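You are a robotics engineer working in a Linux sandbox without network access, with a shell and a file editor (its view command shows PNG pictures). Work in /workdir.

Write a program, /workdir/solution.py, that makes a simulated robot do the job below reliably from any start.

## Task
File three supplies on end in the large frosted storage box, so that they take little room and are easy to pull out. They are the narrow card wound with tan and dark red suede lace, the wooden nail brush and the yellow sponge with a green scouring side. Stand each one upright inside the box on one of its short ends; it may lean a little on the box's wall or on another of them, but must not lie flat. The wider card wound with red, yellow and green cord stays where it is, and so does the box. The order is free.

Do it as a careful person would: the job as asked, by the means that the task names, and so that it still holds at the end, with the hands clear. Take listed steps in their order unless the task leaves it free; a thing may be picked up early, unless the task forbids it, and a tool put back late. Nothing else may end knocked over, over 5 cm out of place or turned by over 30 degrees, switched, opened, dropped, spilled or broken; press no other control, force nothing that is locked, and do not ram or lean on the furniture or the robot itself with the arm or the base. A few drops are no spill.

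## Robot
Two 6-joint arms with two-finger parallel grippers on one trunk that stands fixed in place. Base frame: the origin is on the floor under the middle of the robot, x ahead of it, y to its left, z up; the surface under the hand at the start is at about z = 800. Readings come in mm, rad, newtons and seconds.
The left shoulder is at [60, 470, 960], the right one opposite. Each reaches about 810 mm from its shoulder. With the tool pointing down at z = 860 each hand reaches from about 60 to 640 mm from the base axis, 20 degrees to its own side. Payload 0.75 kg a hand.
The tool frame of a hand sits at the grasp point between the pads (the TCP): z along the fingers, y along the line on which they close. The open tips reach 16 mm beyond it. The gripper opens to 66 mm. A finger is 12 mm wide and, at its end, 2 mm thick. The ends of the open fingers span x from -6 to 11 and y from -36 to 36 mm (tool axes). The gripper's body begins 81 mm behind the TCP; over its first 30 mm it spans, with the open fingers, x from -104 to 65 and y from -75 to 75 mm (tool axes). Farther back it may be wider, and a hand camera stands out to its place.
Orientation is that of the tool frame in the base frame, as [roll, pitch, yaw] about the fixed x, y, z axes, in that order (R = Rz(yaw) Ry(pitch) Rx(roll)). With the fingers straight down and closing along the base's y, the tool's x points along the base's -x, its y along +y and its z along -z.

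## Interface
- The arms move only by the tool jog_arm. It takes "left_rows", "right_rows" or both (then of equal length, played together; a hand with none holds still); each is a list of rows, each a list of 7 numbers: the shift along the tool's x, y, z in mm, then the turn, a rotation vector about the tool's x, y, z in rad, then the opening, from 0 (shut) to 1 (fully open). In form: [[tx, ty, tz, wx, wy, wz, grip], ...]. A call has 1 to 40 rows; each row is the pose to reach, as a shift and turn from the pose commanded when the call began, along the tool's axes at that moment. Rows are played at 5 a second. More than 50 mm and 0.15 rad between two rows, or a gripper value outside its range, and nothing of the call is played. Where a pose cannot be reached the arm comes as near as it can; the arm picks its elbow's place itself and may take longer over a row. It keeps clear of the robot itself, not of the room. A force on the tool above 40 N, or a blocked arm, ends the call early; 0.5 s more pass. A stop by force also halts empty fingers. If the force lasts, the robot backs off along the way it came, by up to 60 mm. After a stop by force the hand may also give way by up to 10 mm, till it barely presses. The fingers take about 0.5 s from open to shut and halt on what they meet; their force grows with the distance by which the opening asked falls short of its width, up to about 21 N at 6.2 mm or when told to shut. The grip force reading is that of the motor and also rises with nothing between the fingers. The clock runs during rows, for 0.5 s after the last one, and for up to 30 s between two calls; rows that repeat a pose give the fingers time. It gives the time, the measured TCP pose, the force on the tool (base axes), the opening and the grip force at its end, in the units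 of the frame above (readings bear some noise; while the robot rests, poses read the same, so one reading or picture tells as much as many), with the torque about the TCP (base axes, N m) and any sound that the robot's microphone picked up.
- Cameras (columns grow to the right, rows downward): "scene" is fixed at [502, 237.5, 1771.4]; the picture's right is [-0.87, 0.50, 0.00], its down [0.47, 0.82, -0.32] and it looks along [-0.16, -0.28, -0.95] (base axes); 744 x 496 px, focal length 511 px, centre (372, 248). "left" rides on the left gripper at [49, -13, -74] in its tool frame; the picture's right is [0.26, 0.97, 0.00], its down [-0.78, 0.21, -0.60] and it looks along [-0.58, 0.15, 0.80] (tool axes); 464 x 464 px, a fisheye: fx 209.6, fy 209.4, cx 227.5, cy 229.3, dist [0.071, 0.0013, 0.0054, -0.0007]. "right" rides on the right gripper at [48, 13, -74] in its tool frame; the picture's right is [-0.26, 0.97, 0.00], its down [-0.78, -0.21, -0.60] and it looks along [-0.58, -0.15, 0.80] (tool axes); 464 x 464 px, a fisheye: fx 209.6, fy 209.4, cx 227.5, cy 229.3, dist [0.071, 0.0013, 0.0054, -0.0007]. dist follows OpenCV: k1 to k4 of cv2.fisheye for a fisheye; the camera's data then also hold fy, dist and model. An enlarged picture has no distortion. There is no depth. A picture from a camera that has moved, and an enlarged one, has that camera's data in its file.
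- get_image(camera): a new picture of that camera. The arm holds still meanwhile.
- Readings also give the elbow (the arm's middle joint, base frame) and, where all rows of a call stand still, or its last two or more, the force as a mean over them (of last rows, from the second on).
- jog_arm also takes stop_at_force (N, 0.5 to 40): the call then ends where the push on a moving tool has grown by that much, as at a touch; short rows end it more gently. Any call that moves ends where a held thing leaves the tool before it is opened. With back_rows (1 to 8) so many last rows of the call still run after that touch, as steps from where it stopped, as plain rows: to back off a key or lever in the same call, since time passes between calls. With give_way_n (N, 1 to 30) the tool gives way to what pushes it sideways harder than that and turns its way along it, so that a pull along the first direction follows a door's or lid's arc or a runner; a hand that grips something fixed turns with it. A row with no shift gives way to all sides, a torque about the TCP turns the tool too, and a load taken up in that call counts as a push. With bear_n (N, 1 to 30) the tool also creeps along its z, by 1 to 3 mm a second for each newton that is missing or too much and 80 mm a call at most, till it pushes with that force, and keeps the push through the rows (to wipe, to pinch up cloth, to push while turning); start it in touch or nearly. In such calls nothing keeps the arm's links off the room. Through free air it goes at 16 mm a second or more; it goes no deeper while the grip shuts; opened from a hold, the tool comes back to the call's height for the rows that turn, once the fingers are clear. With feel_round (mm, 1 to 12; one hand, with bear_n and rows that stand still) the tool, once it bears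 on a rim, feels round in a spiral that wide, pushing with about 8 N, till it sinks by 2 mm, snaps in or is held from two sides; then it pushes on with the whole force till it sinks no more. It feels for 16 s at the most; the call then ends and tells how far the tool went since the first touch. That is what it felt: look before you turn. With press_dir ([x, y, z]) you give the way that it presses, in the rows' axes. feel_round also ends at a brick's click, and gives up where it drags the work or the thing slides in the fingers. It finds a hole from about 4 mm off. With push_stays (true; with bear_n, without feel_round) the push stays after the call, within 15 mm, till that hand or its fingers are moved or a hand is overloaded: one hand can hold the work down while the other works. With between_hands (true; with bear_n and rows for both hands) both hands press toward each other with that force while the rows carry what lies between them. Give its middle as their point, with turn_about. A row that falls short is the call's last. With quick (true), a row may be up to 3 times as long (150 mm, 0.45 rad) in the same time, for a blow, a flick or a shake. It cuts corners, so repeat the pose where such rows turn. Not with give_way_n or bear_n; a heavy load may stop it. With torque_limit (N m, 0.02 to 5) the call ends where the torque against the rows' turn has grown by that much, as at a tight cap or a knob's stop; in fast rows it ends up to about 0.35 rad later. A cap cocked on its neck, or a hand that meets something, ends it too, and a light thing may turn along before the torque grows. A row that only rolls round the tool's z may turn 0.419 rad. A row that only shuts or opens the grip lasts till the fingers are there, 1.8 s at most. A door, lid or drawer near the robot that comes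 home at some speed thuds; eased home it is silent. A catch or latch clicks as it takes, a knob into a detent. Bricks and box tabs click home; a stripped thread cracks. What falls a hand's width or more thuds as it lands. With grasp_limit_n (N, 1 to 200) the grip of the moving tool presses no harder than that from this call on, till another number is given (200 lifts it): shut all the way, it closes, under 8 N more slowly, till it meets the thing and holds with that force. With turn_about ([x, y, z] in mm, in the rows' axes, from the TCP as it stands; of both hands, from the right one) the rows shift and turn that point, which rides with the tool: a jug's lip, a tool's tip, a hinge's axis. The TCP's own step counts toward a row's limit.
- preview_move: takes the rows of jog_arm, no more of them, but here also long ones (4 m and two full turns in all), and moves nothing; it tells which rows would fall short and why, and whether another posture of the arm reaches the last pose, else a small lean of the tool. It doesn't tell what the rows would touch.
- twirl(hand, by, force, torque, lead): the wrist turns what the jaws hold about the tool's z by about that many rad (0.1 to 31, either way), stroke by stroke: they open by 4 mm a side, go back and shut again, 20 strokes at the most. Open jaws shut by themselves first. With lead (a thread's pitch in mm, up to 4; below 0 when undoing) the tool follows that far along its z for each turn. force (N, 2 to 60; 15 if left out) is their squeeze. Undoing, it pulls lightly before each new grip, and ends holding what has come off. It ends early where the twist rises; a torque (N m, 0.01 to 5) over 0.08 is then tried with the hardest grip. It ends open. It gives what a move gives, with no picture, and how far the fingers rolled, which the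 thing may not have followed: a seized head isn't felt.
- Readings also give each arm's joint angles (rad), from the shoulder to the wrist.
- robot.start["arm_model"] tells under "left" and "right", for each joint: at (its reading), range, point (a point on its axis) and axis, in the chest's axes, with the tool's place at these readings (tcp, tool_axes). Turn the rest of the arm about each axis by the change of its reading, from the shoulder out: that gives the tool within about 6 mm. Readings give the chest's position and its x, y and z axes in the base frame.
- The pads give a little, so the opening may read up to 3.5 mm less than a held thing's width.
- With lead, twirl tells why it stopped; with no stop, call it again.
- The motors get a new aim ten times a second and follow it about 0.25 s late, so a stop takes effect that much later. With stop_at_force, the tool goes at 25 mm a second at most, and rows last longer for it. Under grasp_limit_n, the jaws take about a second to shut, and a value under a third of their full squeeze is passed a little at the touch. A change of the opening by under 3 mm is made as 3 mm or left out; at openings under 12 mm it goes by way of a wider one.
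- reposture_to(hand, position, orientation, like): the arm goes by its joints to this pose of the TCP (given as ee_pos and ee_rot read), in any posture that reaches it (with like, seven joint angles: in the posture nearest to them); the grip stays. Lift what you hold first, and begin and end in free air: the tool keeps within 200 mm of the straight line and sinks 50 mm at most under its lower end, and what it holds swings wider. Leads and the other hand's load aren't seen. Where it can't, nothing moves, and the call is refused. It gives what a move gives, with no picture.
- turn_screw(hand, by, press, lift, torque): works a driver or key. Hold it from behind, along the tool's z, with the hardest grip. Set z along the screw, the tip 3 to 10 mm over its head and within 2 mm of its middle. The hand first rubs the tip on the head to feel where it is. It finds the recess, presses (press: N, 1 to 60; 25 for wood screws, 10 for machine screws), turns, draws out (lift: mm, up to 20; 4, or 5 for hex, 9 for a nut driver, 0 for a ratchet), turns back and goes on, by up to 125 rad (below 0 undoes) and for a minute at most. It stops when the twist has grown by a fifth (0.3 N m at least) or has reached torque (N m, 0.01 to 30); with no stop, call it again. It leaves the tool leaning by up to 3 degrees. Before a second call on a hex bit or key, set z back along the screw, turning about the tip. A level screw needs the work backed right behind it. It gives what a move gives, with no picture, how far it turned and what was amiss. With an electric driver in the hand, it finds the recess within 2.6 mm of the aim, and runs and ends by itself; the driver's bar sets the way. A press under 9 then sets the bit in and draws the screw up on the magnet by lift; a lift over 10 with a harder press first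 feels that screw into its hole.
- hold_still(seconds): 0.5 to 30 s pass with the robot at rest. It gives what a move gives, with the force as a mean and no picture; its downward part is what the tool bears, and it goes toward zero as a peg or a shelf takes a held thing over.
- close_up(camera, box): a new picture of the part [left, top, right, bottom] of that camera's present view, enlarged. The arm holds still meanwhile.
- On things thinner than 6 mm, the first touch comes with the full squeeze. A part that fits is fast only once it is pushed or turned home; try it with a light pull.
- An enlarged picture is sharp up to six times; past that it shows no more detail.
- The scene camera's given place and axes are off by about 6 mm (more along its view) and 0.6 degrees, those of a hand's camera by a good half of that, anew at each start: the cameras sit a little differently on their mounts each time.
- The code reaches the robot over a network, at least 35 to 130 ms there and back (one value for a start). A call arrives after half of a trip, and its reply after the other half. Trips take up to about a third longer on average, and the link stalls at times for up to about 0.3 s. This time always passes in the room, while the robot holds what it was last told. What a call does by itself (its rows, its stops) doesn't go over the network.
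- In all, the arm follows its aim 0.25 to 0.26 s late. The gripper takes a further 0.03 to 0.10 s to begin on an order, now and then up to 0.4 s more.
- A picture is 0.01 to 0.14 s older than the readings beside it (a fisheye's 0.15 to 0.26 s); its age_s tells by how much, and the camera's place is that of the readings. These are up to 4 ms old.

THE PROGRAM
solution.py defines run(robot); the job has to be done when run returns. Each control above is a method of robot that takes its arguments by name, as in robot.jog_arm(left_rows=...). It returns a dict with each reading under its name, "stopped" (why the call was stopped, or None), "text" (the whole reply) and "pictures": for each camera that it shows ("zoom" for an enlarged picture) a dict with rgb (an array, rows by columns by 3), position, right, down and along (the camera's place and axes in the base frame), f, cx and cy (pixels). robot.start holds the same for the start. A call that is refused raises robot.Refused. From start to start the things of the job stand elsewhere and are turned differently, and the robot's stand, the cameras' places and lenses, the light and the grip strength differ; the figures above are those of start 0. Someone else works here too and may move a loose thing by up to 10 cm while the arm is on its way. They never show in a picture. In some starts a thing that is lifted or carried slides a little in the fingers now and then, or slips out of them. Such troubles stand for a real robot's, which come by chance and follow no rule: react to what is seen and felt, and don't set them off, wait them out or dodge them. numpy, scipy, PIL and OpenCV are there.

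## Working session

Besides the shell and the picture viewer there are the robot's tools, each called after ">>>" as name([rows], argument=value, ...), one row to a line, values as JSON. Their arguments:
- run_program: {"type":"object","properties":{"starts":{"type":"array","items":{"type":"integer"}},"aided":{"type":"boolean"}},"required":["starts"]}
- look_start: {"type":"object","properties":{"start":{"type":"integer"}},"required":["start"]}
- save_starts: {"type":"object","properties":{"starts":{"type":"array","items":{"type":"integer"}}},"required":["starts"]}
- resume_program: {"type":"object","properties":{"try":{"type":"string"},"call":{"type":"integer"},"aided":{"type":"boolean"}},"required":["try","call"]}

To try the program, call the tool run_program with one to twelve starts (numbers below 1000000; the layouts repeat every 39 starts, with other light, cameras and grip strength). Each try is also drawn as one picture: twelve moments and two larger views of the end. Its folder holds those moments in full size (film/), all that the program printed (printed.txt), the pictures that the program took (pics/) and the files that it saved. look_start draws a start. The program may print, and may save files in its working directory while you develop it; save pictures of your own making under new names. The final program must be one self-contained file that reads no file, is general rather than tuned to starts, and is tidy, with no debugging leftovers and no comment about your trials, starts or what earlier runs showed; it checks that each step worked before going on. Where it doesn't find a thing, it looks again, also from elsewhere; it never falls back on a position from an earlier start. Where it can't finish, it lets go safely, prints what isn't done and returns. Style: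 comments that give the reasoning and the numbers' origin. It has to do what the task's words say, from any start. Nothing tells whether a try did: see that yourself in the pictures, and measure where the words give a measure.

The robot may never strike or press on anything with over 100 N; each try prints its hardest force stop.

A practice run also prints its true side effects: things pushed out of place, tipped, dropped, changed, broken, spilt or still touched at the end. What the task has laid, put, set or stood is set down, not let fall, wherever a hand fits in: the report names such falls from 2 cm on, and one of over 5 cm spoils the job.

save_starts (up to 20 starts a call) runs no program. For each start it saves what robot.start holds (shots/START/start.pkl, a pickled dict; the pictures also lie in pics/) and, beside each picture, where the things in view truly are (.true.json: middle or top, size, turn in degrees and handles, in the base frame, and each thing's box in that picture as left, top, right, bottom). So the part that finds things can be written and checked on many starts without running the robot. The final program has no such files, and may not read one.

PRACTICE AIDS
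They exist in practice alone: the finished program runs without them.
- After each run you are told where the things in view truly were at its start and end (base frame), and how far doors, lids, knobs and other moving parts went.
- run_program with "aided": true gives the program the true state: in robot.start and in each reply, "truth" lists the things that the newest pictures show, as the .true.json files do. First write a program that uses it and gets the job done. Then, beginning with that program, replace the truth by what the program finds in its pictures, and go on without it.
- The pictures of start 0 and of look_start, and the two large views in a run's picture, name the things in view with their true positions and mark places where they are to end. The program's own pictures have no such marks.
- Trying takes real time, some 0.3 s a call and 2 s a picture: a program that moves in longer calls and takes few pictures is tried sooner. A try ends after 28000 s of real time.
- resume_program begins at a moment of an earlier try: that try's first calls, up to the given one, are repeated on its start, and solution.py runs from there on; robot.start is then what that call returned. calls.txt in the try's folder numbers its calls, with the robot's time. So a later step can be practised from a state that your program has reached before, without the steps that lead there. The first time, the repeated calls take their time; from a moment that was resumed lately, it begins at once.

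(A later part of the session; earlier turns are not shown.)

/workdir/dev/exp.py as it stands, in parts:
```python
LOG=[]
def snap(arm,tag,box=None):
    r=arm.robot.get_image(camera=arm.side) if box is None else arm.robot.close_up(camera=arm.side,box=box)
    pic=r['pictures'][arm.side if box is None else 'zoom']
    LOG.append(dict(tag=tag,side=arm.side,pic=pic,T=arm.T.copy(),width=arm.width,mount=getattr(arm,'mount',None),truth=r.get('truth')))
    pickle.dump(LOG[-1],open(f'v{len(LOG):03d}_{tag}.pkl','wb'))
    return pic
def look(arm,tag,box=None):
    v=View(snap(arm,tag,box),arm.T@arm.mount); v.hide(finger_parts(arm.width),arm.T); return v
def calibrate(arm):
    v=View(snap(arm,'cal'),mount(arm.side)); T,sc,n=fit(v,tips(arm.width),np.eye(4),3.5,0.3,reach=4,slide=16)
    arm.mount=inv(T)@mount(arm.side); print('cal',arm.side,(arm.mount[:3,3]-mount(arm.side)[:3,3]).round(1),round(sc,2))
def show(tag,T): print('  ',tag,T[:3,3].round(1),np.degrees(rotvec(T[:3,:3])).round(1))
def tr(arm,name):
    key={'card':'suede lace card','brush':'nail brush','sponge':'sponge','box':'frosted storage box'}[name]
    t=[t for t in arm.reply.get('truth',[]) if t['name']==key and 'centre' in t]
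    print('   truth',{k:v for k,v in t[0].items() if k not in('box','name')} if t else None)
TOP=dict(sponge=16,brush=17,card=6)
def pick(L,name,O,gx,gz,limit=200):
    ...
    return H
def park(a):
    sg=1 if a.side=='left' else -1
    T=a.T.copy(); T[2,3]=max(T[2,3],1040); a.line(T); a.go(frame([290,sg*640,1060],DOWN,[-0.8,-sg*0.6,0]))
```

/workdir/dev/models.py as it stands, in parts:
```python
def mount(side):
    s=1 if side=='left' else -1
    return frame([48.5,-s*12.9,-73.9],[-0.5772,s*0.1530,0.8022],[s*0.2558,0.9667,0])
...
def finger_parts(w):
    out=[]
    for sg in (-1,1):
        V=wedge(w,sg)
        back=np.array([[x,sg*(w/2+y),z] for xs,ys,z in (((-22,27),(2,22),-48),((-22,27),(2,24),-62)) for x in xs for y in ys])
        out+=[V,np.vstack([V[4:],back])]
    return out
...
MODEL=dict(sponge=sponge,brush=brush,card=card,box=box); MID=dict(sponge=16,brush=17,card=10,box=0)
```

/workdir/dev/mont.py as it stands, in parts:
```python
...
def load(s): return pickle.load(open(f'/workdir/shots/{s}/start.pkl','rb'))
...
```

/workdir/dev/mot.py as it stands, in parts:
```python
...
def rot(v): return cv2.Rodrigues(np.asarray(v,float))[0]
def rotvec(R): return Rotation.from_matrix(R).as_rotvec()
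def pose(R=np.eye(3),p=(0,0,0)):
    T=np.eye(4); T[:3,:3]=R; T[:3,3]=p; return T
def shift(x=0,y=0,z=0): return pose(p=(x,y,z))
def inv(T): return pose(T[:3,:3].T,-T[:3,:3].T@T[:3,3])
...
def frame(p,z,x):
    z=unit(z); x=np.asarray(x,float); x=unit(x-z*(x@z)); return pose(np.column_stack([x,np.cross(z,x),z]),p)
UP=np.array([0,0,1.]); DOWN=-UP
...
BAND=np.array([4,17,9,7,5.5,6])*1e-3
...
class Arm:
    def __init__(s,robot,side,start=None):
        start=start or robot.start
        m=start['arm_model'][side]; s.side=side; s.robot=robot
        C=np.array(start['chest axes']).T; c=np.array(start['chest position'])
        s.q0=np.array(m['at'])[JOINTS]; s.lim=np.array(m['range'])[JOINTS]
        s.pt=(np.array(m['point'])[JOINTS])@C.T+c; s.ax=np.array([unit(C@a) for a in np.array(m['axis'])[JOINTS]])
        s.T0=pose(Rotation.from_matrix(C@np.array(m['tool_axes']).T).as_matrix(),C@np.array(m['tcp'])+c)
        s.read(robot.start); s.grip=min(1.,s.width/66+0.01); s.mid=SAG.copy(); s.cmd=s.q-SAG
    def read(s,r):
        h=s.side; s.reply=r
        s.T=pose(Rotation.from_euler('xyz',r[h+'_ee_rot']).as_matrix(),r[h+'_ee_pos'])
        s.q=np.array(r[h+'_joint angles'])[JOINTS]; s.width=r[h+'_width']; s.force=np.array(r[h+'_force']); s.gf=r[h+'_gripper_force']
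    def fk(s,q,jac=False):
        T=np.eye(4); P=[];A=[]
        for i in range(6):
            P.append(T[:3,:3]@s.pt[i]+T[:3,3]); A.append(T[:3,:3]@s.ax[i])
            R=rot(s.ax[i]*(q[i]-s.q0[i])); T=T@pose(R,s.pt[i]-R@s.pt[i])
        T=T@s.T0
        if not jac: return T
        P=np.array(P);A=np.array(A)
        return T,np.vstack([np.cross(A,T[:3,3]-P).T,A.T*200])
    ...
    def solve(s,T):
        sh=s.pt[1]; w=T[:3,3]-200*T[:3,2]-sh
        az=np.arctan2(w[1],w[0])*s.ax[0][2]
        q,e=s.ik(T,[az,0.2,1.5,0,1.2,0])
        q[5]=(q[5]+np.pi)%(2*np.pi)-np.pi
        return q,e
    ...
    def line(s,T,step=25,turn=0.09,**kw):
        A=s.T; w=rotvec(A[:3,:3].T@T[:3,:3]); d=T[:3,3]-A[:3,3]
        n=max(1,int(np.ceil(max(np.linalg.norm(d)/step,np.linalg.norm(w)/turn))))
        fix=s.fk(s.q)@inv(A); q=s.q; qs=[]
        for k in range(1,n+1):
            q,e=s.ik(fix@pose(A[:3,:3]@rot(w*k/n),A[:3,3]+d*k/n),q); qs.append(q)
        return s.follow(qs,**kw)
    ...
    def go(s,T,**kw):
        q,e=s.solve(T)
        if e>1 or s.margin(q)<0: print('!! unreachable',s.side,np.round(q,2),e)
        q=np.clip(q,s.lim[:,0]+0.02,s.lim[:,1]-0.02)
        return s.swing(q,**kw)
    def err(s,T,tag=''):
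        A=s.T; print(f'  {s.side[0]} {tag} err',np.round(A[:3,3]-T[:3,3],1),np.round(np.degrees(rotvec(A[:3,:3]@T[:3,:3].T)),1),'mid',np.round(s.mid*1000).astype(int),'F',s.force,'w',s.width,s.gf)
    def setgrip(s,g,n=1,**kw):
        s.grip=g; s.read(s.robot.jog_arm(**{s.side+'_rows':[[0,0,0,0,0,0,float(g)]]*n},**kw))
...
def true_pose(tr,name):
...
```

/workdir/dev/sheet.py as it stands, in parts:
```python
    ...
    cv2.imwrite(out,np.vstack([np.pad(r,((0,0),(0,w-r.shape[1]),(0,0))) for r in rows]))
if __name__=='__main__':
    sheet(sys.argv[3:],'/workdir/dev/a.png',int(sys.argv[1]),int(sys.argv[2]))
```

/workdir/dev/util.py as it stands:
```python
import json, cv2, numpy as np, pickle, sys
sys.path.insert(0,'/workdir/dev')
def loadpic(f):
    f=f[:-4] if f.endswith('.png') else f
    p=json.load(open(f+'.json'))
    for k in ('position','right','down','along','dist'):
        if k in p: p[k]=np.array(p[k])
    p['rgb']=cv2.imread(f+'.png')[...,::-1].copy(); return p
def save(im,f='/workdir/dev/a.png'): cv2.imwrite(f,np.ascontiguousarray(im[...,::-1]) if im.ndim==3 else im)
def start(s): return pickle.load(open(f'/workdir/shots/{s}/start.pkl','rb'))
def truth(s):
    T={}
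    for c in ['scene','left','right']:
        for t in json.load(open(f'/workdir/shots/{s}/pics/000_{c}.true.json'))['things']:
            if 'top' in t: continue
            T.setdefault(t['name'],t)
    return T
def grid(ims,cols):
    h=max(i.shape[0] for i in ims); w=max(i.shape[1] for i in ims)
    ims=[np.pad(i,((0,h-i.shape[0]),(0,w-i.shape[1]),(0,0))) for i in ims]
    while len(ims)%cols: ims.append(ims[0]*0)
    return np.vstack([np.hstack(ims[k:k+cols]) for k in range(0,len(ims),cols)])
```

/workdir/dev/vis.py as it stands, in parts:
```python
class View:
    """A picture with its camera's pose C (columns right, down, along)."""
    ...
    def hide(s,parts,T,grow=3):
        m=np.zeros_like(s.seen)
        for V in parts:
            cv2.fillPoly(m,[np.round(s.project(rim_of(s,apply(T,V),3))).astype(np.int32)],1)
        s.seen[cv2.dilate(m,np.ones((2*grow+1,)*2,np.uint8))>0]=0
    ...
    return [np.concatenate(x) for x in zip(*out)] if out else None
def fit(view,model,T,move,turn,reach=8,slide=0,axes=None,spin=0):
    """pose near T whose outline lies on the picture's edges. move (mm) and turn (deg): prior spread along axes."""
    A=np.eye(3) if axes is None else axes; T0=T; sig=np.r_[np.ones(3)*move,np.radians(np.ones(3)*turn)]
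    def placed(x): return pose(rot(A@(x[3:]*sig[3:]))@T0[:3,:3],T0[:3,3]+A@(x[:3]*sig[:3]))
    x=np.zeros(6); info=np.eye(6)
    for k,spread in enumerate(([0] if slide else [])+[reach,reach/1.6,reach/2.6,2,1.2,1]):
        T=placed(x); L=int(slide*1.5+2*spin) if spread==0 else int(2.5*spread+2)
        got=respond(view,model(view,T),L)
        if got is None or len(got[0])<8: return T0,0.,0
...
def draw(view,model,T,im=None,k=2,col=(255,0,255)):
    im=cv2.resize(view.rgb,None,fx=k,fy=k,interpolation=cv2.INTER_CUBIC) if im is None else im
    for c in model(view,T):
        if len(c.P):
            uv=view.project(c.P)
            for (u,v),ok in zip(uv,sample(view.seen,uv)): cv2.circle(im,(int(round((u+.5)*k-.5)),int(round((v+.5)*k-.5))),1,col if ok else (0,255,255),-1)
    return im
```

```bash
cd /workdir/dev; python3 - <<'E'
s=open('mot.py').read()
s=s.replace("s.read(robot.start); s.grip","s.dR=np.eye(3); s.read(robot.start); s.grip")
s=s.replace("s.T=pose(Rotation.from_euler('xyz',r[h+'_ee_rot']).as_matrix(),r[h+'_ee_pos'])","s.raw=pose(Rotation.from_euler('xyz',r[h+'_ee_rot']).as_matrix(),r[h+'_ee_pos'])")
s=s.replace("    def fk(s,q,jac=False):","""    @property
    def T(s): return pose(s.dR@s.raw[:3,:3],s.raw[:3,3])
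    def uncorrect(s,T): return pose(s.dR.T@T[:3,:3],T[:3,3])
    def correct(s,w,O):
        D=pose(rot(w),s.raw[:3,3]-rot(w)@s.raw[:3,3]); s.dR=rot(w)@s.dR; return D@O
    def settle(s,T,tol=0.7,n=4):
        for k in range(n):
            E=inv(T)@s.T
            if np.linalg.norm(E[:3,3])<tol and np.linalg.norm(rotvec(E[:3,:3]))<0.012: break
            s.line(T,hold=1)
        return k
    def fk(s,q,jac=False):""")
s=s.replace("A=s.T; w=rotvec(A[:3,:3].T@T","A=s.raw; T=s.uncorrect(T); w=rotvec(A[:3,:3].T@T")
s=s.replace("q,e=s.solve(T)\n        if e>1","q,e=s.solve(s.uncorrect(T))\n        if e>1")
open('mot.py','w').write(s)
s=open('vis.py').read()
s=s.replace("axes=None,spin=0","axes=None,spin=0,pivot=None")
s=s.replace("    def placed(x): return pose(rot(A@(x[3:]*sig[3:]))@T0[:3,:3],T0[:3,3]+A@(x[:3]*sig[:3]))",
"""    pivot=T0[:3,3] if pivot is None else pivot
    def placed(x):
        R=rot(A@(x[3:]*sig[3:])); return pose(R,pivot-R@pivot+A@(x[:3]*sig[:3]))@T0""")
open('vis.py','w').write(s)
s=open('exp.py').read()
s=s[:s.index("TOP=dict")]+s[s.index("def park"):]
s=s.replace("mount=getattr(arm,'mount',None),","mount=getattr(arm,'mount',None),raw=arm.raw.copy(),")
s+='''
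def note(**kw):
    LOG[-1].update(kw); pickle.dump(LOG[-1],open(f'v{len(LOG):03d}_{LOG[-1]["tag"]}.pkl','wb'))
def see(arm,tag,name,O,move,turn,other=None,**kw):
    v=look(arm,tag+'_'+name)
    if other is not None: v.hide(finger_parts(other[1]),other[0],6)
    T,sc,n=fit(v,MODEL[name],O,move,turn,**kw); note(name=name,O0=O,O=T,sc=sc,other=other,kw=dict(move=move,turn=turn,**kw))
    print(f'   see {arm.side[0]} {tag} {name} {sc:.2f} n{n}',(T[:3,3]-O[:3,3]).round(1),np.degrees(rotvec(T[:3,:3]@O[:3,:3].T)).round(1))
    return T,sc
'''
open('exp.py','w').write(s)
E
cat > e6.py <<'E'
TOP=dict(sponge=16,brush=17,card=6); END=dict(sponge=46.5,brush=47.5,card=52); FOOT=dict(sponge=-46.5,brush=-47.5,card=-56)
GL=dict(sponge=frame([-12,0,5],DOWN,[1,0,0]),brush=frame([-15,0,13],DOWN,[1,0,0]),card=frame([-18,0,10],DOWN,[1,0,0]))
GR=dict(sponge=frame([37,0,0],[-1,0,0],[0,-1,0]),brush=frame([41,0,4],[-1,0,0],[0,0,1]),card=frame([48,0,0],[-1,0,0],[0,-1,0]))
SQUEEZE=dict(sponge=4,brush=15,card=12)
def pick(L,name,O):
    G=GL[name]; up=TOP[name]+16-G[2,3]
    if name!='card' and abs(L.solve(O@pose(rot([0,0,np.pi]))@G)[0][5]-1.5)<abs(L.solve(O@G)[0][5]-1.5): O=O@pose(rot([0,0,np.pi]))
    L.go(shift(z=130)@O@G); L.line(shift(z=up+50)@O@G)
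    if not hasattr(L,'mount'): calibrate(L)
    O,sc=see(L,'mid',name,O,8,4,reach=6,slide=24,spin=6)
    O=L.correct(0.7*np.cross(O[:3,2],UP),O); print('   dR',np.degrees(rotvec(L.dR)).round(1))
    for k in range(3):
        A=shift(z=up+6)@O@G
        L.line(A,step=8,hold=1); n=L.settle(A); L.err(A,f'low {n}')
        O,sc=see(L,'low',name,O,4,1.5,reach=4,slide=12); E=inv(shift(z=up+6)@O@G)@L.T; show('tool in grasp',E)
        if abs((E@[0,0,16,1])[1])<0.8 and abs(rotvec(E[:3,:3])[2])<0.04: break
    T=pose(L.T[:3,:3],(O@G)[:3,3])
    L.line(T,step=5,hold=1); L.err(T,'down')
    L.setgrip(0,4,grasp_limit_n=SQUEEZE[name]); L.err(T,'shut')
    H=inv(L.T)@O
    T=shift(z=60)@L.T; L.line(T,step=12); L.err(T,'lift')
    O,sc=see(L,'held',name,L.T@H,3,3,reach=4); tr(L,name)
    return inv(L.T)@O
def hand_over(L,R,name,H):
    t=np.radians(45); Rz=rot([0,0,np.radians(-8)])
    O=frame([380,90,960],Rz@[0,np.sin(t),np.cos(t)],Rz@[0,-np.cos(t),np.sin(t)])
    L.line(shift(z=80)@L.T); L.go(O@inv(H)); L.settle(O@inv(H),2)
    O,sc=see(L,'offer',name,L.T@H,2,2,reach=4); H=inv(L.T)@O; tr(L,name); OL=O
    V=frame([END[name]+16+8,0,4 if name=='brush' else 0],[-1,0,0],[0,0,1])
    R.setgrip(1); R.go(O@shift(40)@V); R.settle(O@shift(40)@V,2)
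    O,sc=see(R,'far',name,O,8,5,reach=5,slide=24,spin=8,other=(L.T,L.width))
    for k in range(2):
        R.line(O@V,step=10,hold=1); R.settle(O@V); R.err(O@V)
        O,sc=see(R,'near',name,O,4,3,reach=4,slide=10,other=(O@inv(H),L.width))
    show('hand to hand',inv(OL)@O)
    G=GR[name]
    A=O@shift(V[0,3]-G[0,3])@G; R.line(A,turn=0.14); R.settle(A)
    R.line(O@G,step=6,hold=1); R.settle(O@G); R.err(O@G,'on')
    OL,sc=see(L,'on',name,L.T@H,2,2,reach=3,other=(L.T@H@inv(O)@R.T,66)); snap(R,'on')
    R.setgrip(0,4,grasp_limit_n=SQUEEZE[name]); R.err(O@G,'shut'); K=inv(R.T)@O
    snap(L,'both'); tr(L,name)
    L.setgrip(1,2); L.line(L.T@shift(z=-45),step=8); snap(L,'left'); snap(R,'right'); tr(R,name); R.err(O@G)
    L.line(shift(0,120,60)@L.T)
    return K
LEAN=dict(sponge=0,brush=7,card=6)
SLOT=dict(brush=(31,-30),card=(19,35),sponge=(75,0))
def stand(R,name,K,B):
    d,y=SLOT[name]; a=np.radians(LEAN[name]); sg=-1 if name=='card' else 1
    S=frame([-157.5+d,y,3],sg*np.array([np.cos(a),0,np.sin(a)]),[-np.sin(a),0,np.cos(a)])@shift(-FOOT[name])
    Z=B@S@inv(K); print('   q',R.solve(Z)[0].round(1))
    R.line(shift(0,-60,70)@R.T); R.go(shift(z=125)@Z); R.settle(shift(z=125)@Z,2)
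    B1,sc=see(R,'hover','box',B,6,4,reach=4,slide=24,spin=6,pivot=R.T[:3,3])
    B1=R.correct(rotvec(B[:3,:3]@B1[:3,:3].T),B1); show('box',inv(B)@B1); print('   dR',np.degrees(rotvec(R.dR)).round(1))
    Z=B1@S@inv(K); R.line(shift(z=115)@Z); R.line(shift(z=25)@Z,step=15,hold=1); R.settle(shift(z=25)@Z,1.5)
    B2,sc=see(R,'in','box',B1,3,1.5,reach=3,pivot=R.T[:3,3]); tr(R,name)
    Z=B2@S@inv(K); R.line(shift(z=12)@Z,step=4); R.err(Z,'above')
    R.line(shift(z=-6)@Z,step=2,stop_at_force=3); R.err(Z,'touch'); snap(R,'touch'); tr(R,name)
    R.setgrip((R.width+(24 if name=='sponge' else 12))/66,3); R.err(Z,'open'); snap(R,'open'); tr(R,name)
    R.line(shift(*(-3*B[:3,0]*(name=='card')+[0,0,35]))@R.T,step=5); R.setgrip(1); R.line(shift(z=80)@R.T); snap(R,'after'); tr(R,name)
def run(robot):
    import sys; sys.stdout=open('out.txt','w',buffering=1)
    L,R=Arm(robot,'left'),Arm(robot,'right'); park(L)
    B=true_pose(robot.start['truth'],'box')
    if B[1,0]<0: B=B@pose(rot([0,0,np.pi]))
    show('box',B)
    R.go(B@frame([-100,0,260],DOWN,[1,0,0])); calibrate(R)
    B1,sc=see(R,'first','box',B,6,4,reach=4,slide=30,spin=8,pivot=R.T[:3,3])
    B1=R.correct(rotvec(B[:3,:3]@B1[:3,:3].T),B1); show('box',inv(B)@B1); print('   dR',np.degrees(rotvec(R.dR)).round(1))
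    for name in ('brush','card','sponge'):
        print(name)
        H=pick(L,name,true_pose(robot.start['truth'],name)@shift(z=MID[name]))
        K=hand_over(L,R,name,H)
        stand(R,name,K,B)
E
cat mot.py vis.py models.py exp.py e6.py > ../solution.py
cat > ov.py <<'E'
from util import *; from mot import *
import glob,os
exec(open('/workdir/dev/vis.py').read()); exec(open('/workdir/dev/models.py').read())
def over(f,k=1):
    e=pickle.load(open(f,'rb')); m=e['mount'] if e['mount'] is not None else mount(e['side'])
    v=View(e['pic'],e['T']@m); v.hide(finger_parts(e['width']),e['T'])
    if e.get('other') is not None: v.hide(finger_parts(e['other'][1]),e['other'][0],6)
    im=draw(v,MODEL[e['name']],e['O'],k=2) if 'O' in e else cv2.resize(v.rgb,None,fx=2,fy=2,interpolation=cv2.INTER_CUBIC)
    im=im[:700,110:810] if e.get('name')!='box' else cv2.resize(im,(700,700),interpolation=cv2.INTER_AREA)
    im=cv2.resize(im,None,fx=k,fy=k,interpolation=cv2.INTER_AREA); cv2.putText(im,os.path.basename(f)[:-4]+' '+e['side'][0],(4,16),0,0.55,(0,0,255),2); return im
if __name__=='__main__':
    run=glob.glob(f'/workdir/runs/{sys.argv[1]}*')[0]; cols=int(sys.argv[2]); k=float(sys.argv[3])
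    save(grid([over(f,k) for a in sys.argv[4:] for f in sorted(glob.glob(f'{run}/v{int(a):03d}_*.pkl' if a.isdigit() else f'{run}/v*_{a}*.pkl'))],cols))
E
```

```text
(no output)
```

>>> run_program(starts=[0], aided=true)

```text
start 0: the program ran to its end; ended at 288 s after 236 calls; force stops 0; side effects: none; picture: runs/011_start0/film.png
truly, at the start (base frame, mm): suede lace card middle [365.0, 87.0, 812.0], turned 13.0 degrees; frosted storage box top [412.0, -172.0, 803.0], turned 95.0 degrees; nail brush middle [451.0, 150.0, 817.0], turned -100.0 degrees; sponge middle [451.0, 285.0, 816.0]; frosted storage box middle [412.0, -172.0, 852.0], turned 95.0 degrees; polishing cloth middle [618.0, 60.0, 813.0], its own corners [[680.0, 45.0, 811.0], [662.0, 106.0, 815.0], [549.0, 93.0, 811.0], [571.0, 11.0, 811.0]], 46% lying open; rouge cloth middle [624.0, 65.0, 813.0], its own corners [[689.0, 52.0, 813.0], [670.0, 106.0, 813.0], [561.0, 77.0, 814.0], [575.0, 22.0, 813.0]], 100% lying open; clear cord bag middle [701.0, -52.0, 822.0]
truly, at the end (base frame, mm): suede lace card middle [387.0, -333.0, 856.0], turned 3.0 degrees; frosted storage box top [409.0, -177.0, 803.0], turned 95.0 degrees; nail brush middle [456.0, 110.0, 817.0], turned -75.0 degrees; sponge middle [419.0, -260.0, 851.0]; frosted storage box middle [409.0, -177.0, 852.0], turned 95.0 degrees; coil winder crank middle [703.0, -420.0, 903.0], turned to 0.0 degrees (shut 0.0, open 360.0); copper wire reel middle [734.0, -370.0, 848.0], turned to 0.0 degrees (shut 0.0, open 360.0); polishing cloth middle [618.0, 60.0, 813.0], its own corners [[680.0, 45.0, 811.0], [662.0, 106.0, 815.0], [549.0, 93.0, 811.0], [571.0, 11.0, 811.0]], 46% lying open; clear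 cord bag middle [701.0, -52.0, 822.0]; rouge cloth middle [624.0, 65.0, 813.0], its own corners [[689.0, 52.0, 813.0], [670.0, 106.0, 813.0], [561.0, 77.0, 814.0], [575.0, 22.0, 813.0]], 100% lying open; ring dish middle [590.0, 500.0, 808.0], turned -90.0 degrees; gold chain spool middle [724.0, 149.0, 834.0], turned -90.0 degrees; leather cord card middle [730.0, -35.0, 817.0], turned -90.0 degrees; leather offcut middle [797.0, -154.0, 811.0]; brass bangle middle [700.0, 465.0, 808.0], turned -90.0 degrees
truly, parts that move: coil winder crank turns from 0 (shut) to 360 (open) degrees: 0 at the start, 0 to 0 on the way, 0 at the end; copper wire reel turns from 0 (shut) to 360 (open) degrees: 0 at the start, 0 to 0 on the way, 0 at the end; punch case lid turns from 0 (shut) to 105 (open) degrees: -0 at the start, -0 to -0 on the way, -0 at the end; punch guide turns from 0 (shut) to 100 (open) degrees: -0 at the start, -0 to -0 on the way, -0 at the end
```

```bash
cd /workdir; cut -c1-230 runs/011_start0/out.txt
```

```text
   box [ 412. -172.  800.] [ 0.  0. 95.]
cal right [ 0.1  3.  -4.7] 0.89
   see r first box 0.77 n253 [ 16.4 -20.2  -8.8] [-4.2 -0.4 -6.3]
   box [-1.2 -4.5 -2.3] [0. 0. 0.]
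   dR [4.2 0.4 6.3]
brush
cal left [-6.4  0.1  7.4] 0.82
   see l mid brush 0.81 n96 [ 2.2  6.8 -6.3] [ 2.9 -0.4 -5.6]
   dR [-2.   0.4  0. ]
  l low 3 err [ 0.2 -0.2 -0.2] [0.2 0.1 0.2] mid [-1 32 10 -4 -2  1] F [ 6.4 -4.4 -5.4] w 65.9 0.0
   see l low brush 0.77 n96 [-1.5 -0.6  3. ] [-0.2  0.6 -0. ]
   tool in grasp [-0.7 -1.5  3.1] [ 0.4 -0.5 -0.2]
  l low 3 err [-1.  -0.7 -0. ] [-0.3  0.3  0.5] mid [-1 28 15  7 -6 -1] F [-14.7  11.6  -1.1] w 65.9 0.1
   see l low brush 0.79 n96 [-0.1 -0.2 -0.1] [-0.   0.1  0.1]
   tool in grasp [ 0.7  0.8 -0.1] [-0.1  0.3 -0.4]
  l low 3 err [-1.3 -1.2 -0.9] [ 0.1  0.2 -0.3] mid [-1 25 14  3 -4 -4] F [ 3.6 -1.9  5.4] w 65.9 0.1
   see l low brush 0.77 n96 [0.2 0.1 0.1] [-0.2  0.  -0.1]
   tool in grasp [1.7 1.1 0.9] [-0.3 -0.2  0.2]
  l down err [-0.  -0.1 -1.2] [0.2 0.2 0. ] mid [ 0 30  6  3  3 -3] F [ 2.8 -3.7  4.8] w 65.9 0.0
  l shut err [-0.   0.8 -3.5] [-0.1  0.3  0.1] mid [ 0 30  6  3  3 -3] F [-4.  4.  3.] w 34.9 14.3
  l lift err [-0.2  0.4 -3.8] [0.2 0.1 0.1] mid [ 0 36 10  3 -2 -1] F [ 0.1 -0.2 -9.3] w 34.9 13.9
   see l held brush 0.84 n76 [-1.3 -0.3  1.3] [-0.1  0.7  0.2]
   truth {'centre': [450.0, 150.0, 873.0], 'size': [95.0, 36.0, 34.0], 'yaw': -100.0, 'tilt': 0, 'foot_top_z': [856.0, 890.0]}
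   see l offer brush 0.86 n73 [ 0.4 -0.2  2. ] [-1.5 -1.1  1.4]
   truth {'centre': [388.0, 91.0, 971.0], 'size': [95.0, 36.0, 34.0], 'yaw': -89.0, 'tilt': 45, 'foot_top_z': [924.0, 1017.0]}
   see r far brush 0.32 n79 [-9.4 -0.3 14.3] [ 3.6 -7.1 -0.6]
  r  err [ 0.9 -2.2 -1.2] [-0.6 -0.5  0.2] mid [ 2 27  9 -5 -1  1] F [12.9 18.   0. ] w 65.9 0.1
   see r near brush 0.60 n34 [4.1 3.9 9.2] [ 5.   3.  -0.5]
  r  err [-0.3 -0.   1.3] [-0.   0.3 -0.3] mid [ 0 25 10 -5  2  7] F [ -9.8 -15.6  -5.3] w 65.9 0.0
   see r near brush 0.66 n36 [ 1.5 -0.4  1.8] [-0.2  6.3 -0.2]
   hand to hand [16.6 -3.6 19.4] [-3.9  7.8  0.7]
  r on err [ 0.6 -0.8 -1.1] [-0.1  0.2 -0.2] mid [ 0 24 11 -6  3 -1] F [-2.2 -1.1 -7.3] w 65.9 0.1
   see l on brush 0.87 n74 [0.2 0.1 0. ] [-0.3 -0.5  0.5]
  r shut err [ 1.9 -1.3  1.1] [-0.2 -0.2  0. ] mid [ 0 24 11 -6  3 -1] F [-1.1 -0.8 -6.8] w 0.0 3.4
   truth {'centre': [388.0, 91.0, 971.0], 'size': [95.0, 36.0, 34.0], 'yaw': -89.0, 'tilt': 45, 'foot_top_z': [924.0, 1017.0]}
   truth {'centre': [389.0, 93.0, 966.0], 'size': [95.0, 36.0, 34.0], 'yaw': -89.0, 'tilt': 45, 'foot_top_z': [920.0, 1012.0]}
  r  err [ 1.9 -1.3  1.1] [-0.2 -0.2  0. ] mid [ 0 24 11 -6  3 -1] F [-1.1 -0.8 -6.8] w 0.0 3.4
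   q [0.3 0.3 1.7 0.1 1.1 1.8]
   see r hover box 0.77 n216 [-1.5 -1.8 -3.7] [0.5 1.  0.5]
   box [-3.6 -3.  -5.5] [ 0. -0. -0.]
   dR [ 3.7 -0.5  5.9]
   see r in box 0.77 n134 [-5.6 -0.2  1.8] [-0.1 -0.6  1.2]
   truth {'centre': [456.0, 110.0, 817.0], 'size': [95.0, 36.0, 34.0], 'yaw': -75.0, 'tilt': 180, 'foot_top_z': [800.0, 834.0]}
  r above err [ 0.7 -1.5 10.9] [-0.5  0.1  0.2] mid [ 2 19  4 -8  3 -2] F [3.6 0.5 6.4] w 0.0 3.7
  r touch err [-0.8  2.5 -7.7] [ 0.6  0.4 -0. ] mid [ 2 23  7 -8 -1 -2] F [3.9 1.2 5.9] w 0.0 3.8
   truth {'centre': [456.0, 110.0, 817.0], 'size': [95.0, 36.0, 34.0], 'yaw': -75.0, 'tilt': 180, 'foot_top_z': [800.0, 834.0]}
  r open err [-2.   2.7 -8.8] [0.6 0.5 0.1] mid [ 2 23  7 -8 -1 -2] F [4.2 2.3 6.2] w 12.2 0.1
   truth {'centre': [456.0, 110.0, 817.0], 'size': [95.0, 36.0, 34.0], 'yaw': -75.0, 'tilt': 180, 'foot_top_z': [800.0, 834.0]}
   truth {'centre': [456.0, 110.0, 817.0], 'size': [95.0, 36.0, 34.0], 'yaw': -75.0, 'tilt': 180, 'foot_top_z': [800.0, 834.0]}
card
   see l mid card 0.78 n176 [ 0.6  4.8 -8.1] [ -2.2  -1.8 -15.9]
   dR [-0.3  1.4  0. ]
  l low 3 err [ 1.3 -0.4  1.8] [-0.4 -0.  -0.4] mid [ 0 29  9  1 -1  0] F [ 2.1 -3.4  6. ] w 65.9 0.0
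   see l low card 0.79 n166 [-1.3 -2.1  5.2] [-1.4  0.5 -1.3]
   tool in grasp [1.6 2.9 3.8] [-0.6  1.1 -0.8]
  l low 3 err [-1.8 -0.9 -0.6] [-0.4  0.2  0.2] mid [-2 27  7  4  1  3] F [ 3.3 -2.1  5.4] w 65.9 0.1
   see l low card 0.76 n173 [ 0.1 -0.7 -0. ] [-0.1  0.2  0.1]
   tool in grasp [-0.2 -1.9  0.6] [-0.1 -0.3 -0.2]
  l low 3 err [-2.2  1.3 -2.5] [ 0.2  0.4 -0.4] mid [-1 33  8  4 -2 -3] F [ 12.2 -15.   -5.4] w 65.9 0.0
   see l low card 0.75 n171 [0.  0.1 0.1] [-0.   0.2 -0.1]
   tool in grasp [ 1.2 -2.2  2.5] [0.3 0.2 0.2]
  l down err [-1.2 -0.6  1.4] [ 0.1 -0.1 -0.1] mid [ 0 29  8  4 -1 -3] F [-3.6  4.9  4.2] w 65.9 0.2
  l shut err [-0.2 -0.6  0.1] [-0.2  0.  -0.2] mid [ 0 29  8  4 -1 -3] F [-0.9  0.6  5.9] w 59.2 12.2
  l lift err [ 0.1  1.  -3. ] [0.2 0.2 0.1] mid [ 0 33 11  4 -5 -3] F [ 0.1 -0.7 -8.3] w 59.2 12.2
   see l held card 0.81 n151 [ 0.8 -1.   0.6] [-1.6  0.6 -0.4]
   truth {'centre': [360.0, 93.0, 869.0], 'size': [65.0, 111.0, 24.0], 'yaw': 1.0, 'tilt': 0, 'foot_top_z': [857.0, 882.0]}
   see l offer card 0.63 n151 [-0.4 -0.1  0.1] [0.6 0.3 0.5]
   truth {'centre': [388.0, 96.0, 970.0], 'size': [65.0, 111.0, 24.0], 'yaw': 174.0, 'tilt': 52, 'foot_top_z': [919.0, 1022.0]}
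   see r far card 0.79 n69 [1.2 7.7 3.3] [-2.9  0.3  5.5]
  r  err [ 0.7 -0.2 -0.8] [ 0.1  0.1 -0.2] mid [ 0 30 12  1  0 -7] F [ 2.   3.2 -6.2] w 65.9 0.0
   see r near card 0.89 n107 [ 1.8  1.6 -5.4] [1.  2.6 1.4]
  r  err [ 0.7 -0.9  1.6] [-0.2 -0.2  0.5] mid [ 1 27 11 -3  1 -1] F [-4.2 -3.6 -8.9] w 65.9 0.1
   see r near card 0.88 n102 [-0.1 -0.8  0.2] [-0.7 -0.3  0.4]
   hand to hand [-7.7  1.8  4.8] [ 3.5 -2.8  6.8]
  r on err [ 1.3 -0.2 -4.1] [-0.4 -0.5  0. ] mid [ 2 27 16 -9  0 -1] F [17.  20.7  2.5] w 65.9 0.0
   see l on card 0.71 n120 [-0.1 -0.1 -0.4] [ 0.3  0.3 -0.1]
  r shut err [ 0.6  0.5 -2.6] [-0.  -0.6  0.3] mid [ 2 27 16 -9  0 -1] F [ 9.2 12.4  0.7] w 1.3 12.3
   truth {'centre': [388.0, 96.0, 970.0], 'size': [65.0, 111.0, 24.0], 'yaw': 174.0, 'tilt': 52, 'foot_top_z': [919.0, 1022.0]}
   truth {'centre': [388.0, 96.0, 974.0], 'size': [65.0, 111.0, 24.0], 'yaw': 175.0, 'tilt': 50, 'foot_top_z': [924.0, 1025.0]}
  r  err [ 0.6  0.5 -2.6] [-0.  -0.6  0.3] mid [ 2 27 16 -9  0 -1] F [ 9.2 12.4  0.7] w 1.3 12.3
   q [ 0.4  0.1  2.   0.1  1.  -2.9]
   see r hover box 0.49 n374 [ 4.5 -8.1 -5.1] [-2.2 -0.3  0.4]
   box [ 0.2 -4.4  0.3] [0. 0. 0.]
   dR [ 5.8 -0.4  5.5]
   see r in box 0.73 n231 [-4.1  2.3  2.7] [ 1.7 -0.4  1. ]
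   truth {'centre': [393.0, -320.0, 889.0], 'size': [65.0, 111.0, 24.0], 'yaw': 3.0, 'tilt': 99, 'foot_top_z': [831.0, 948.0]}
  r above err [-1.   1.4 11.7] [-0.   0.3  0.2] mid [ 0 14  7  3  3 -4] F [2.4 1.4 6.7] w 0.6 20.8
STOPPED stopped in row 8 (right hand): the force on the tool changed by as much as was asked; the commanded pose now lies on the row's line, as far along as the tool got
  r touch err [ 0.2 -0.8 -2.3] [-0.2  0.   0.2] mid [ 0 14  7  3  3 -4] F [2.8 0.  1.3] w 0.6 21.2
   truth {'centre': [391.0, -322.0, 860.0], 'size': [65.0, 111.0, 24.0], 'yaw': 4.0, 'tilt': 101, 'foot_top_z': [802.0, 918.0]}
  r open err [-1.  -1.4 -2. ] [-0.6  0.1  0.2] mid [ 0 14  7  3  3 -4] F [-1.2  0.2 -0.8] w 12.5 0.0
   truth {'centre': [387.0, -327.0, 857.0], 'size': [65.0, 111.0, 24.0], 'yaw': 4.0, 'tilt': 103, 'foot_top_z': [798.0, 916.0]}
   truth {'centre': [387.0, -333.0, 856.0], 'size': [65.0, 111.0, 24.0], 'yaw': 3.0, 'tilt': 108, 'foot_top_z': [797.0, 914.0]}
sponge
   see l mid sponge 1.00 n119 [-0.5  4.4 -5.4] [ 2.4 -1.3 -6.1]
   dR [-2.   2.4  0. ]
  l low 3 err [ 1.4 -1.7  2.5] [-0.5  0.1 -0.2] mid [ 0 39 11  3 -3  5] F [-2.6  0.2 -6.8] w 65.9 0.1
   see l low sponge 1.00 n118 [ 1.2 -1.9  5.4] [ 0.   0.8 -0.3]
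   tool in grasp [-0.2 -0.   2.8] [ 0.8  0.2 -0.1]
  l down err [0.8 0.5 0.4] [-0.3 -0.2  0.1] mid [ 0 36 14  6 -9  3] F [ 2.3 -1.3  6. ] w 65.9 0.1
  l shut err [ 0.9  1.2 -1.3] [-0.1 -0.3  0.2] mid [ 0 36 14  6 -9  3] F [ 3.5 -2.1  4.8] w 57.3 2.3
  l lift err [-0.9 -0.1 -1.6] [0.1 0.5 0. ] mid [ 0 41 12  6 -4  2] F [-1.2 -0.5 -8.7] w 57.3 2.1
   see l held sponge 0.92 n90 [-0.1 -0.2  2. ] [-0.3  1.1 -0.2]
   truth {'centre': [449.0, 284.0, 874.0], 'corners': [[491.0, 319.0, 886.0], [433.0, 336.0, 887.0], [408.0, 250.0, 862.0], [466.0, 233.0, 861.0]], 'top_z': 890.0}
   see l offer sponge 0.89 n93 [-1.1 -5.  -1.8] [-1.   0.2  0.9]
   truth {'centre': [387.0, 90.0, 965.0], 'corners': [[419.0, 129.0, 941.0], [359.0, 132.0, 943.0], [356.0, 51.0, 988.0], [416.0, 48.0, 987.0]], 'top_z': 1009.0}
   see r far sponge 0.85 n59 [ 3.  11.6  1.9] [ 3.5 -0.7  3.8]
  r  err [ 1.3  0.4 -0.9] [-0.3 -1.   0.2] mid [ 4 30  6  0 13  9] F [12.  15.4  2.6] w 65.9 0.0
   see r near sponge 0.83 n80 [-1.5 -0.6 -5.7] [0.2 2.  1.5]
  r  err [ 0.4 -0.9 -2.7] [-0.4  0.3  0. ] mid [ 2 38  2  2 17  8] F [ 9.1 15.3 -0.6] w 65.9 0.0
   see r near sponge 0.84 n78 [-0.5 -0.9 -1.3] [-0.4  0.5  0.5]
   hand to hand [-10.8  -0.3   3.8] [2.6 3.1 5.6]
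  r on err [-0.3 -0.2  0.4] [-0.3 -0.2  0. ] mid [ 2 33  0 -4 21 19] F [-12.8 -19.4  -3.1] w 65.9 0.0
   see l on sponge 0.89 n72 [ 1.   3.1 -0.5] [ 1.  -0.5 -0.6]
  r shut err [1.  1.4 1.4] [ 0.2 -0.6 -0.3] mid [ 2 33  0 -4 21 19] F [-5.5 -9.5  0.4] w 26.9 2.2
   truth {'centre': [387.0, 90.0, 965.0], 'corners': [[419.0, 129.0, 941.0], [359.0, 132.0, 943.0], [356.0, 51.0, 988.0], [416.0, 48.0, 987.0]], 'top_z': 1009.0}
   truth {'centre': [386.0, 91.0, 960.0], 'corners': [[415.0, 50.0, 984.0], [417.0, 128.0, 935.0], [357.0, 131.0, 937.0], [356.0, 53.0, 986.0]], 'top_z': 1006.0}
  r  err [1.  1.4 1.4] [ 0.2 -0.6 -0.3] mid [ 2 33  0 -4 21 19] F [-5.5 -9.5  0.4] w 26.9 2.2
   q [ 0.5  0.3  1.7 -0.   1.1  0.5]
   see r hover box 0.65 n284 [9.5 2.  3.3] [ 0.6 -1.9  0.1]
   box [-0.3 -2.9  2.5] [-0. -0.  0.]
   dR [5.3 1.5 5.3]
   see r in box 0.71 n161 [-2.  -2.  -0.7] [1.4 0.5 1. ]
   truth {'centre': [418.0, -255.0, 874.0], 'corners': [[450.0, -270.0, 841.0], [450.0, -235.0, 905.0], [387.0, -239.0, 908.0], [387.0, -274.0, 842.0]], 'top_z': 923.0}
  r above err [-0.5  1.1 11.4] [ 0.3  0.5 -0.2] mid [ 5 29  3  5 23  0] F [3.4 3.3 6.7] w 26.9 2.9
STOPPED stopped in row 9 (right hand): the force on the tool changed by as much as was asked; the commanded pose now lies on the row's line, as far along as the tool got
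  r touch err [ 0.9 -1.  -1.7] [-0.2 -0.7 -0.1] mid [ 5 29  3  5 23  0] F [-3.  -1.1 -2.3] w 26.9 3.1
   truth {'centre': [421.0, -259.0, 848.0], 'corners': [[452.0, -273.0, 817.0], [452.0, -239.0, 879.0], [389.0, -244.0, 882.0], [390.0, -279.0, 817.0]], 'top_z': 895.0}
  r open err [ 1.1 -1.3 -1.5] [-0.2 -0.7  0.1] mid [ 5 29  3  5 23  0] F [-4.3 -1.8 -1.5] w 50.9 0.0
   truth {'centre': [419.0, -261.0, 851.0], 'corners': [[452.0, -273.0, 819.0], [449.0, -242.0, 884.0], [386.0, -248.0, 885.0], [390.0, -279.0, 817.0]], 'top_z': 899.0}
   truth {'centre': [419.0, -260.0, 851.0], 'corners': [[452.0, -273.0, 819.0], [449.0, -241.0, 884.0], [386.0, -247.0, 885.0], [390.0, -279.0, 817.0]], 'top_z': 899.0}
```

View /workdir/runs/011_start0/film.png

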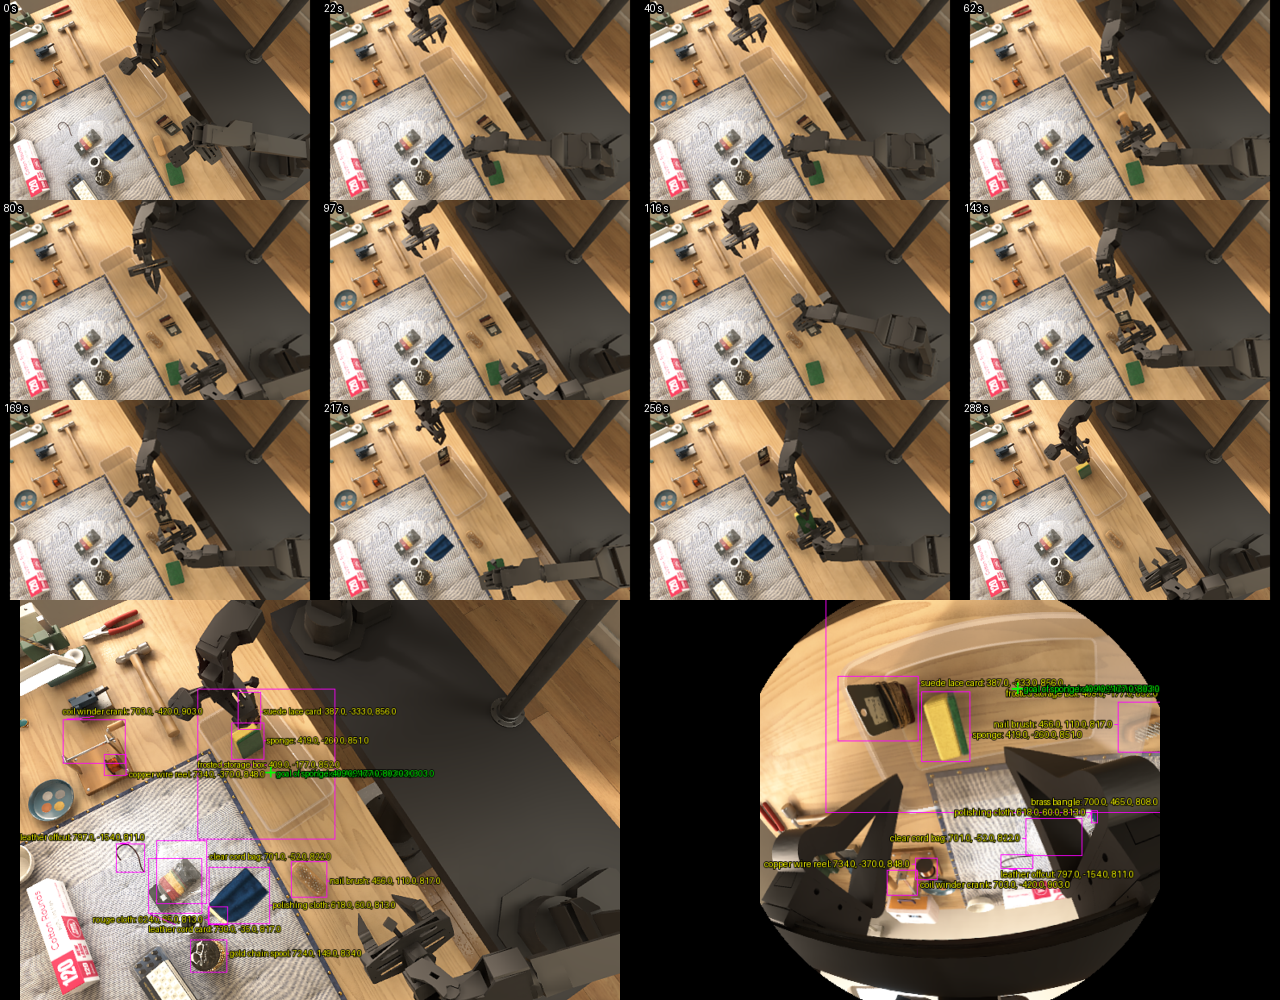

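```bash
cd /workdir; ls runs/011_start0/*.pkl | xargs -n1 basename | tr '\n' ' '; python3 dev/ov.py 011 4 0.57 offer far near_brush 13 14 near_card
```

```text
v001_cal.pkl v002_first_box.pkl v003_cal.pkl v004_mid_brush.pkl v005_low_brush.pkl v006_low_brush.pkl v007_low_brush.pkl v008_held_brush.pkl v009_offer_brush.pkl v010_far_brush.pkl v011_near_brush.pkl v012_near_brush.pkl v013_on_brush.pkl v014_on.pkl v015_both.pkl v016_left.pkl v017_right.pkl v018_hover_box.pkl v019_in_box.pkl v020_touch.pkl v021_open.pkl v022_after.pkl v023_mid_card.pkl v024_low_card.pkl v025_low_card.pkl v026_low_card.pkl v027_held_card.pkl v028_offer_card.pkl v029_far_card.pkl v030_near_card.pkl v031_near_card.pkl v032_on_card.pkl v033_on.pkl v034_both.pkl v035_left.pkl v036_right.pkl v037_hover_box.pkl v038_in_box.pkl v039_touch.pkl v040_open.pkl v041_after.pkl v042_mid_sponge.pkl v043_low_sponge.pkl v044_held_sponge.pkl v045_offer_sponge.pkl v046_far_sponge.pkl v047_near_sponge.pkl v048_near_sponge.pkl v049_on_sponge.pkl v050_on.pkl v051_both.pkl v052_left.pkl v053_right.pkl v054_hover_box.pkl v055_in_box.pkl v056_touch.pkl v057_open.pkl v058_after.pkl 
```

View /workdir/dev/a.png

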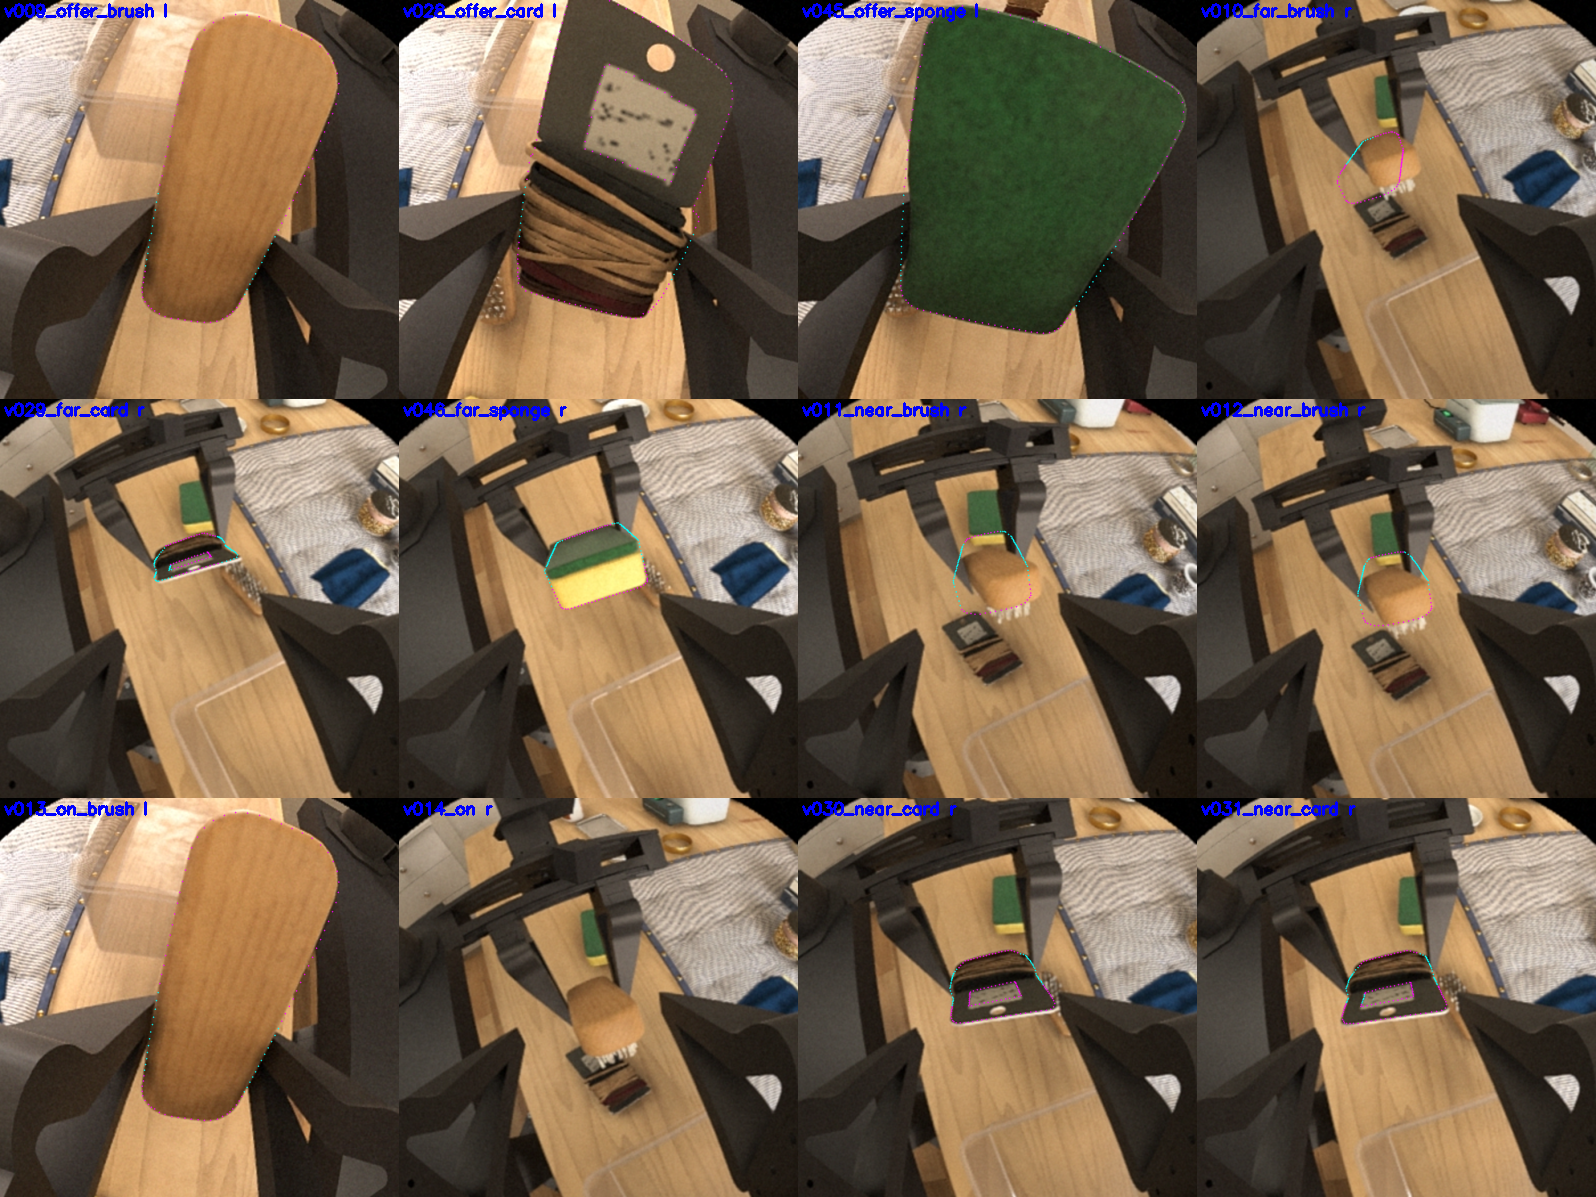

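```bash
cd /workdir/dev; cat > e7.py <<'E'
def run(robot):
    import sys; sys.stdout=open('out.txt','w',buffering=1)
    L,R=Arm(robot,'left'),Arm(robot,'right'); rng=np.random.default_rng(0); out=[]
    def raw(a,c,n):
        B=inv(a.fk(a.cmd)); rows=[]
        for k in range(1,n+1):
            D=B@a.fk(c); rows.append([*map(float,D[:3,3]),*map(float,rotvec(D[:3,:3])),1.])
        a.read(robot.jog_arm(**{a.side+'_rows':rows})); a.cmd=c.copy(); out.append((a.side,n,c.copy(),a.q.copy(),a.raw.copy(),a.fk(a.q)))
    for a,T in ((L,frame([420,250,900],DOWN,[0,-1,0])),(R,frame([400,-330,980],DOWN,[0,1,0]))):
        a.go(T); c=a.cmd.copy(); raw(a,c,1)
        for sg,n,st in ((1,22,.002),(-1,22,.002),(1,10,.005),(-1,10,.005)):
            for k in range(n): c=c+sg*st*np.array([.5,1,1,1,1,1]); raw(a,c,1 if k%4 else 3)
        for k in range(3): raw(a,c,5)
        for k in range(30):
            c=c+rng.normal(size=6)*BAND*1.3; raw(a,c,2)
    pickle.dump(out,open('log.pkl','wb'))
E
cat mot.py e7.py > ../solution.py
```

```text
(no output)
```

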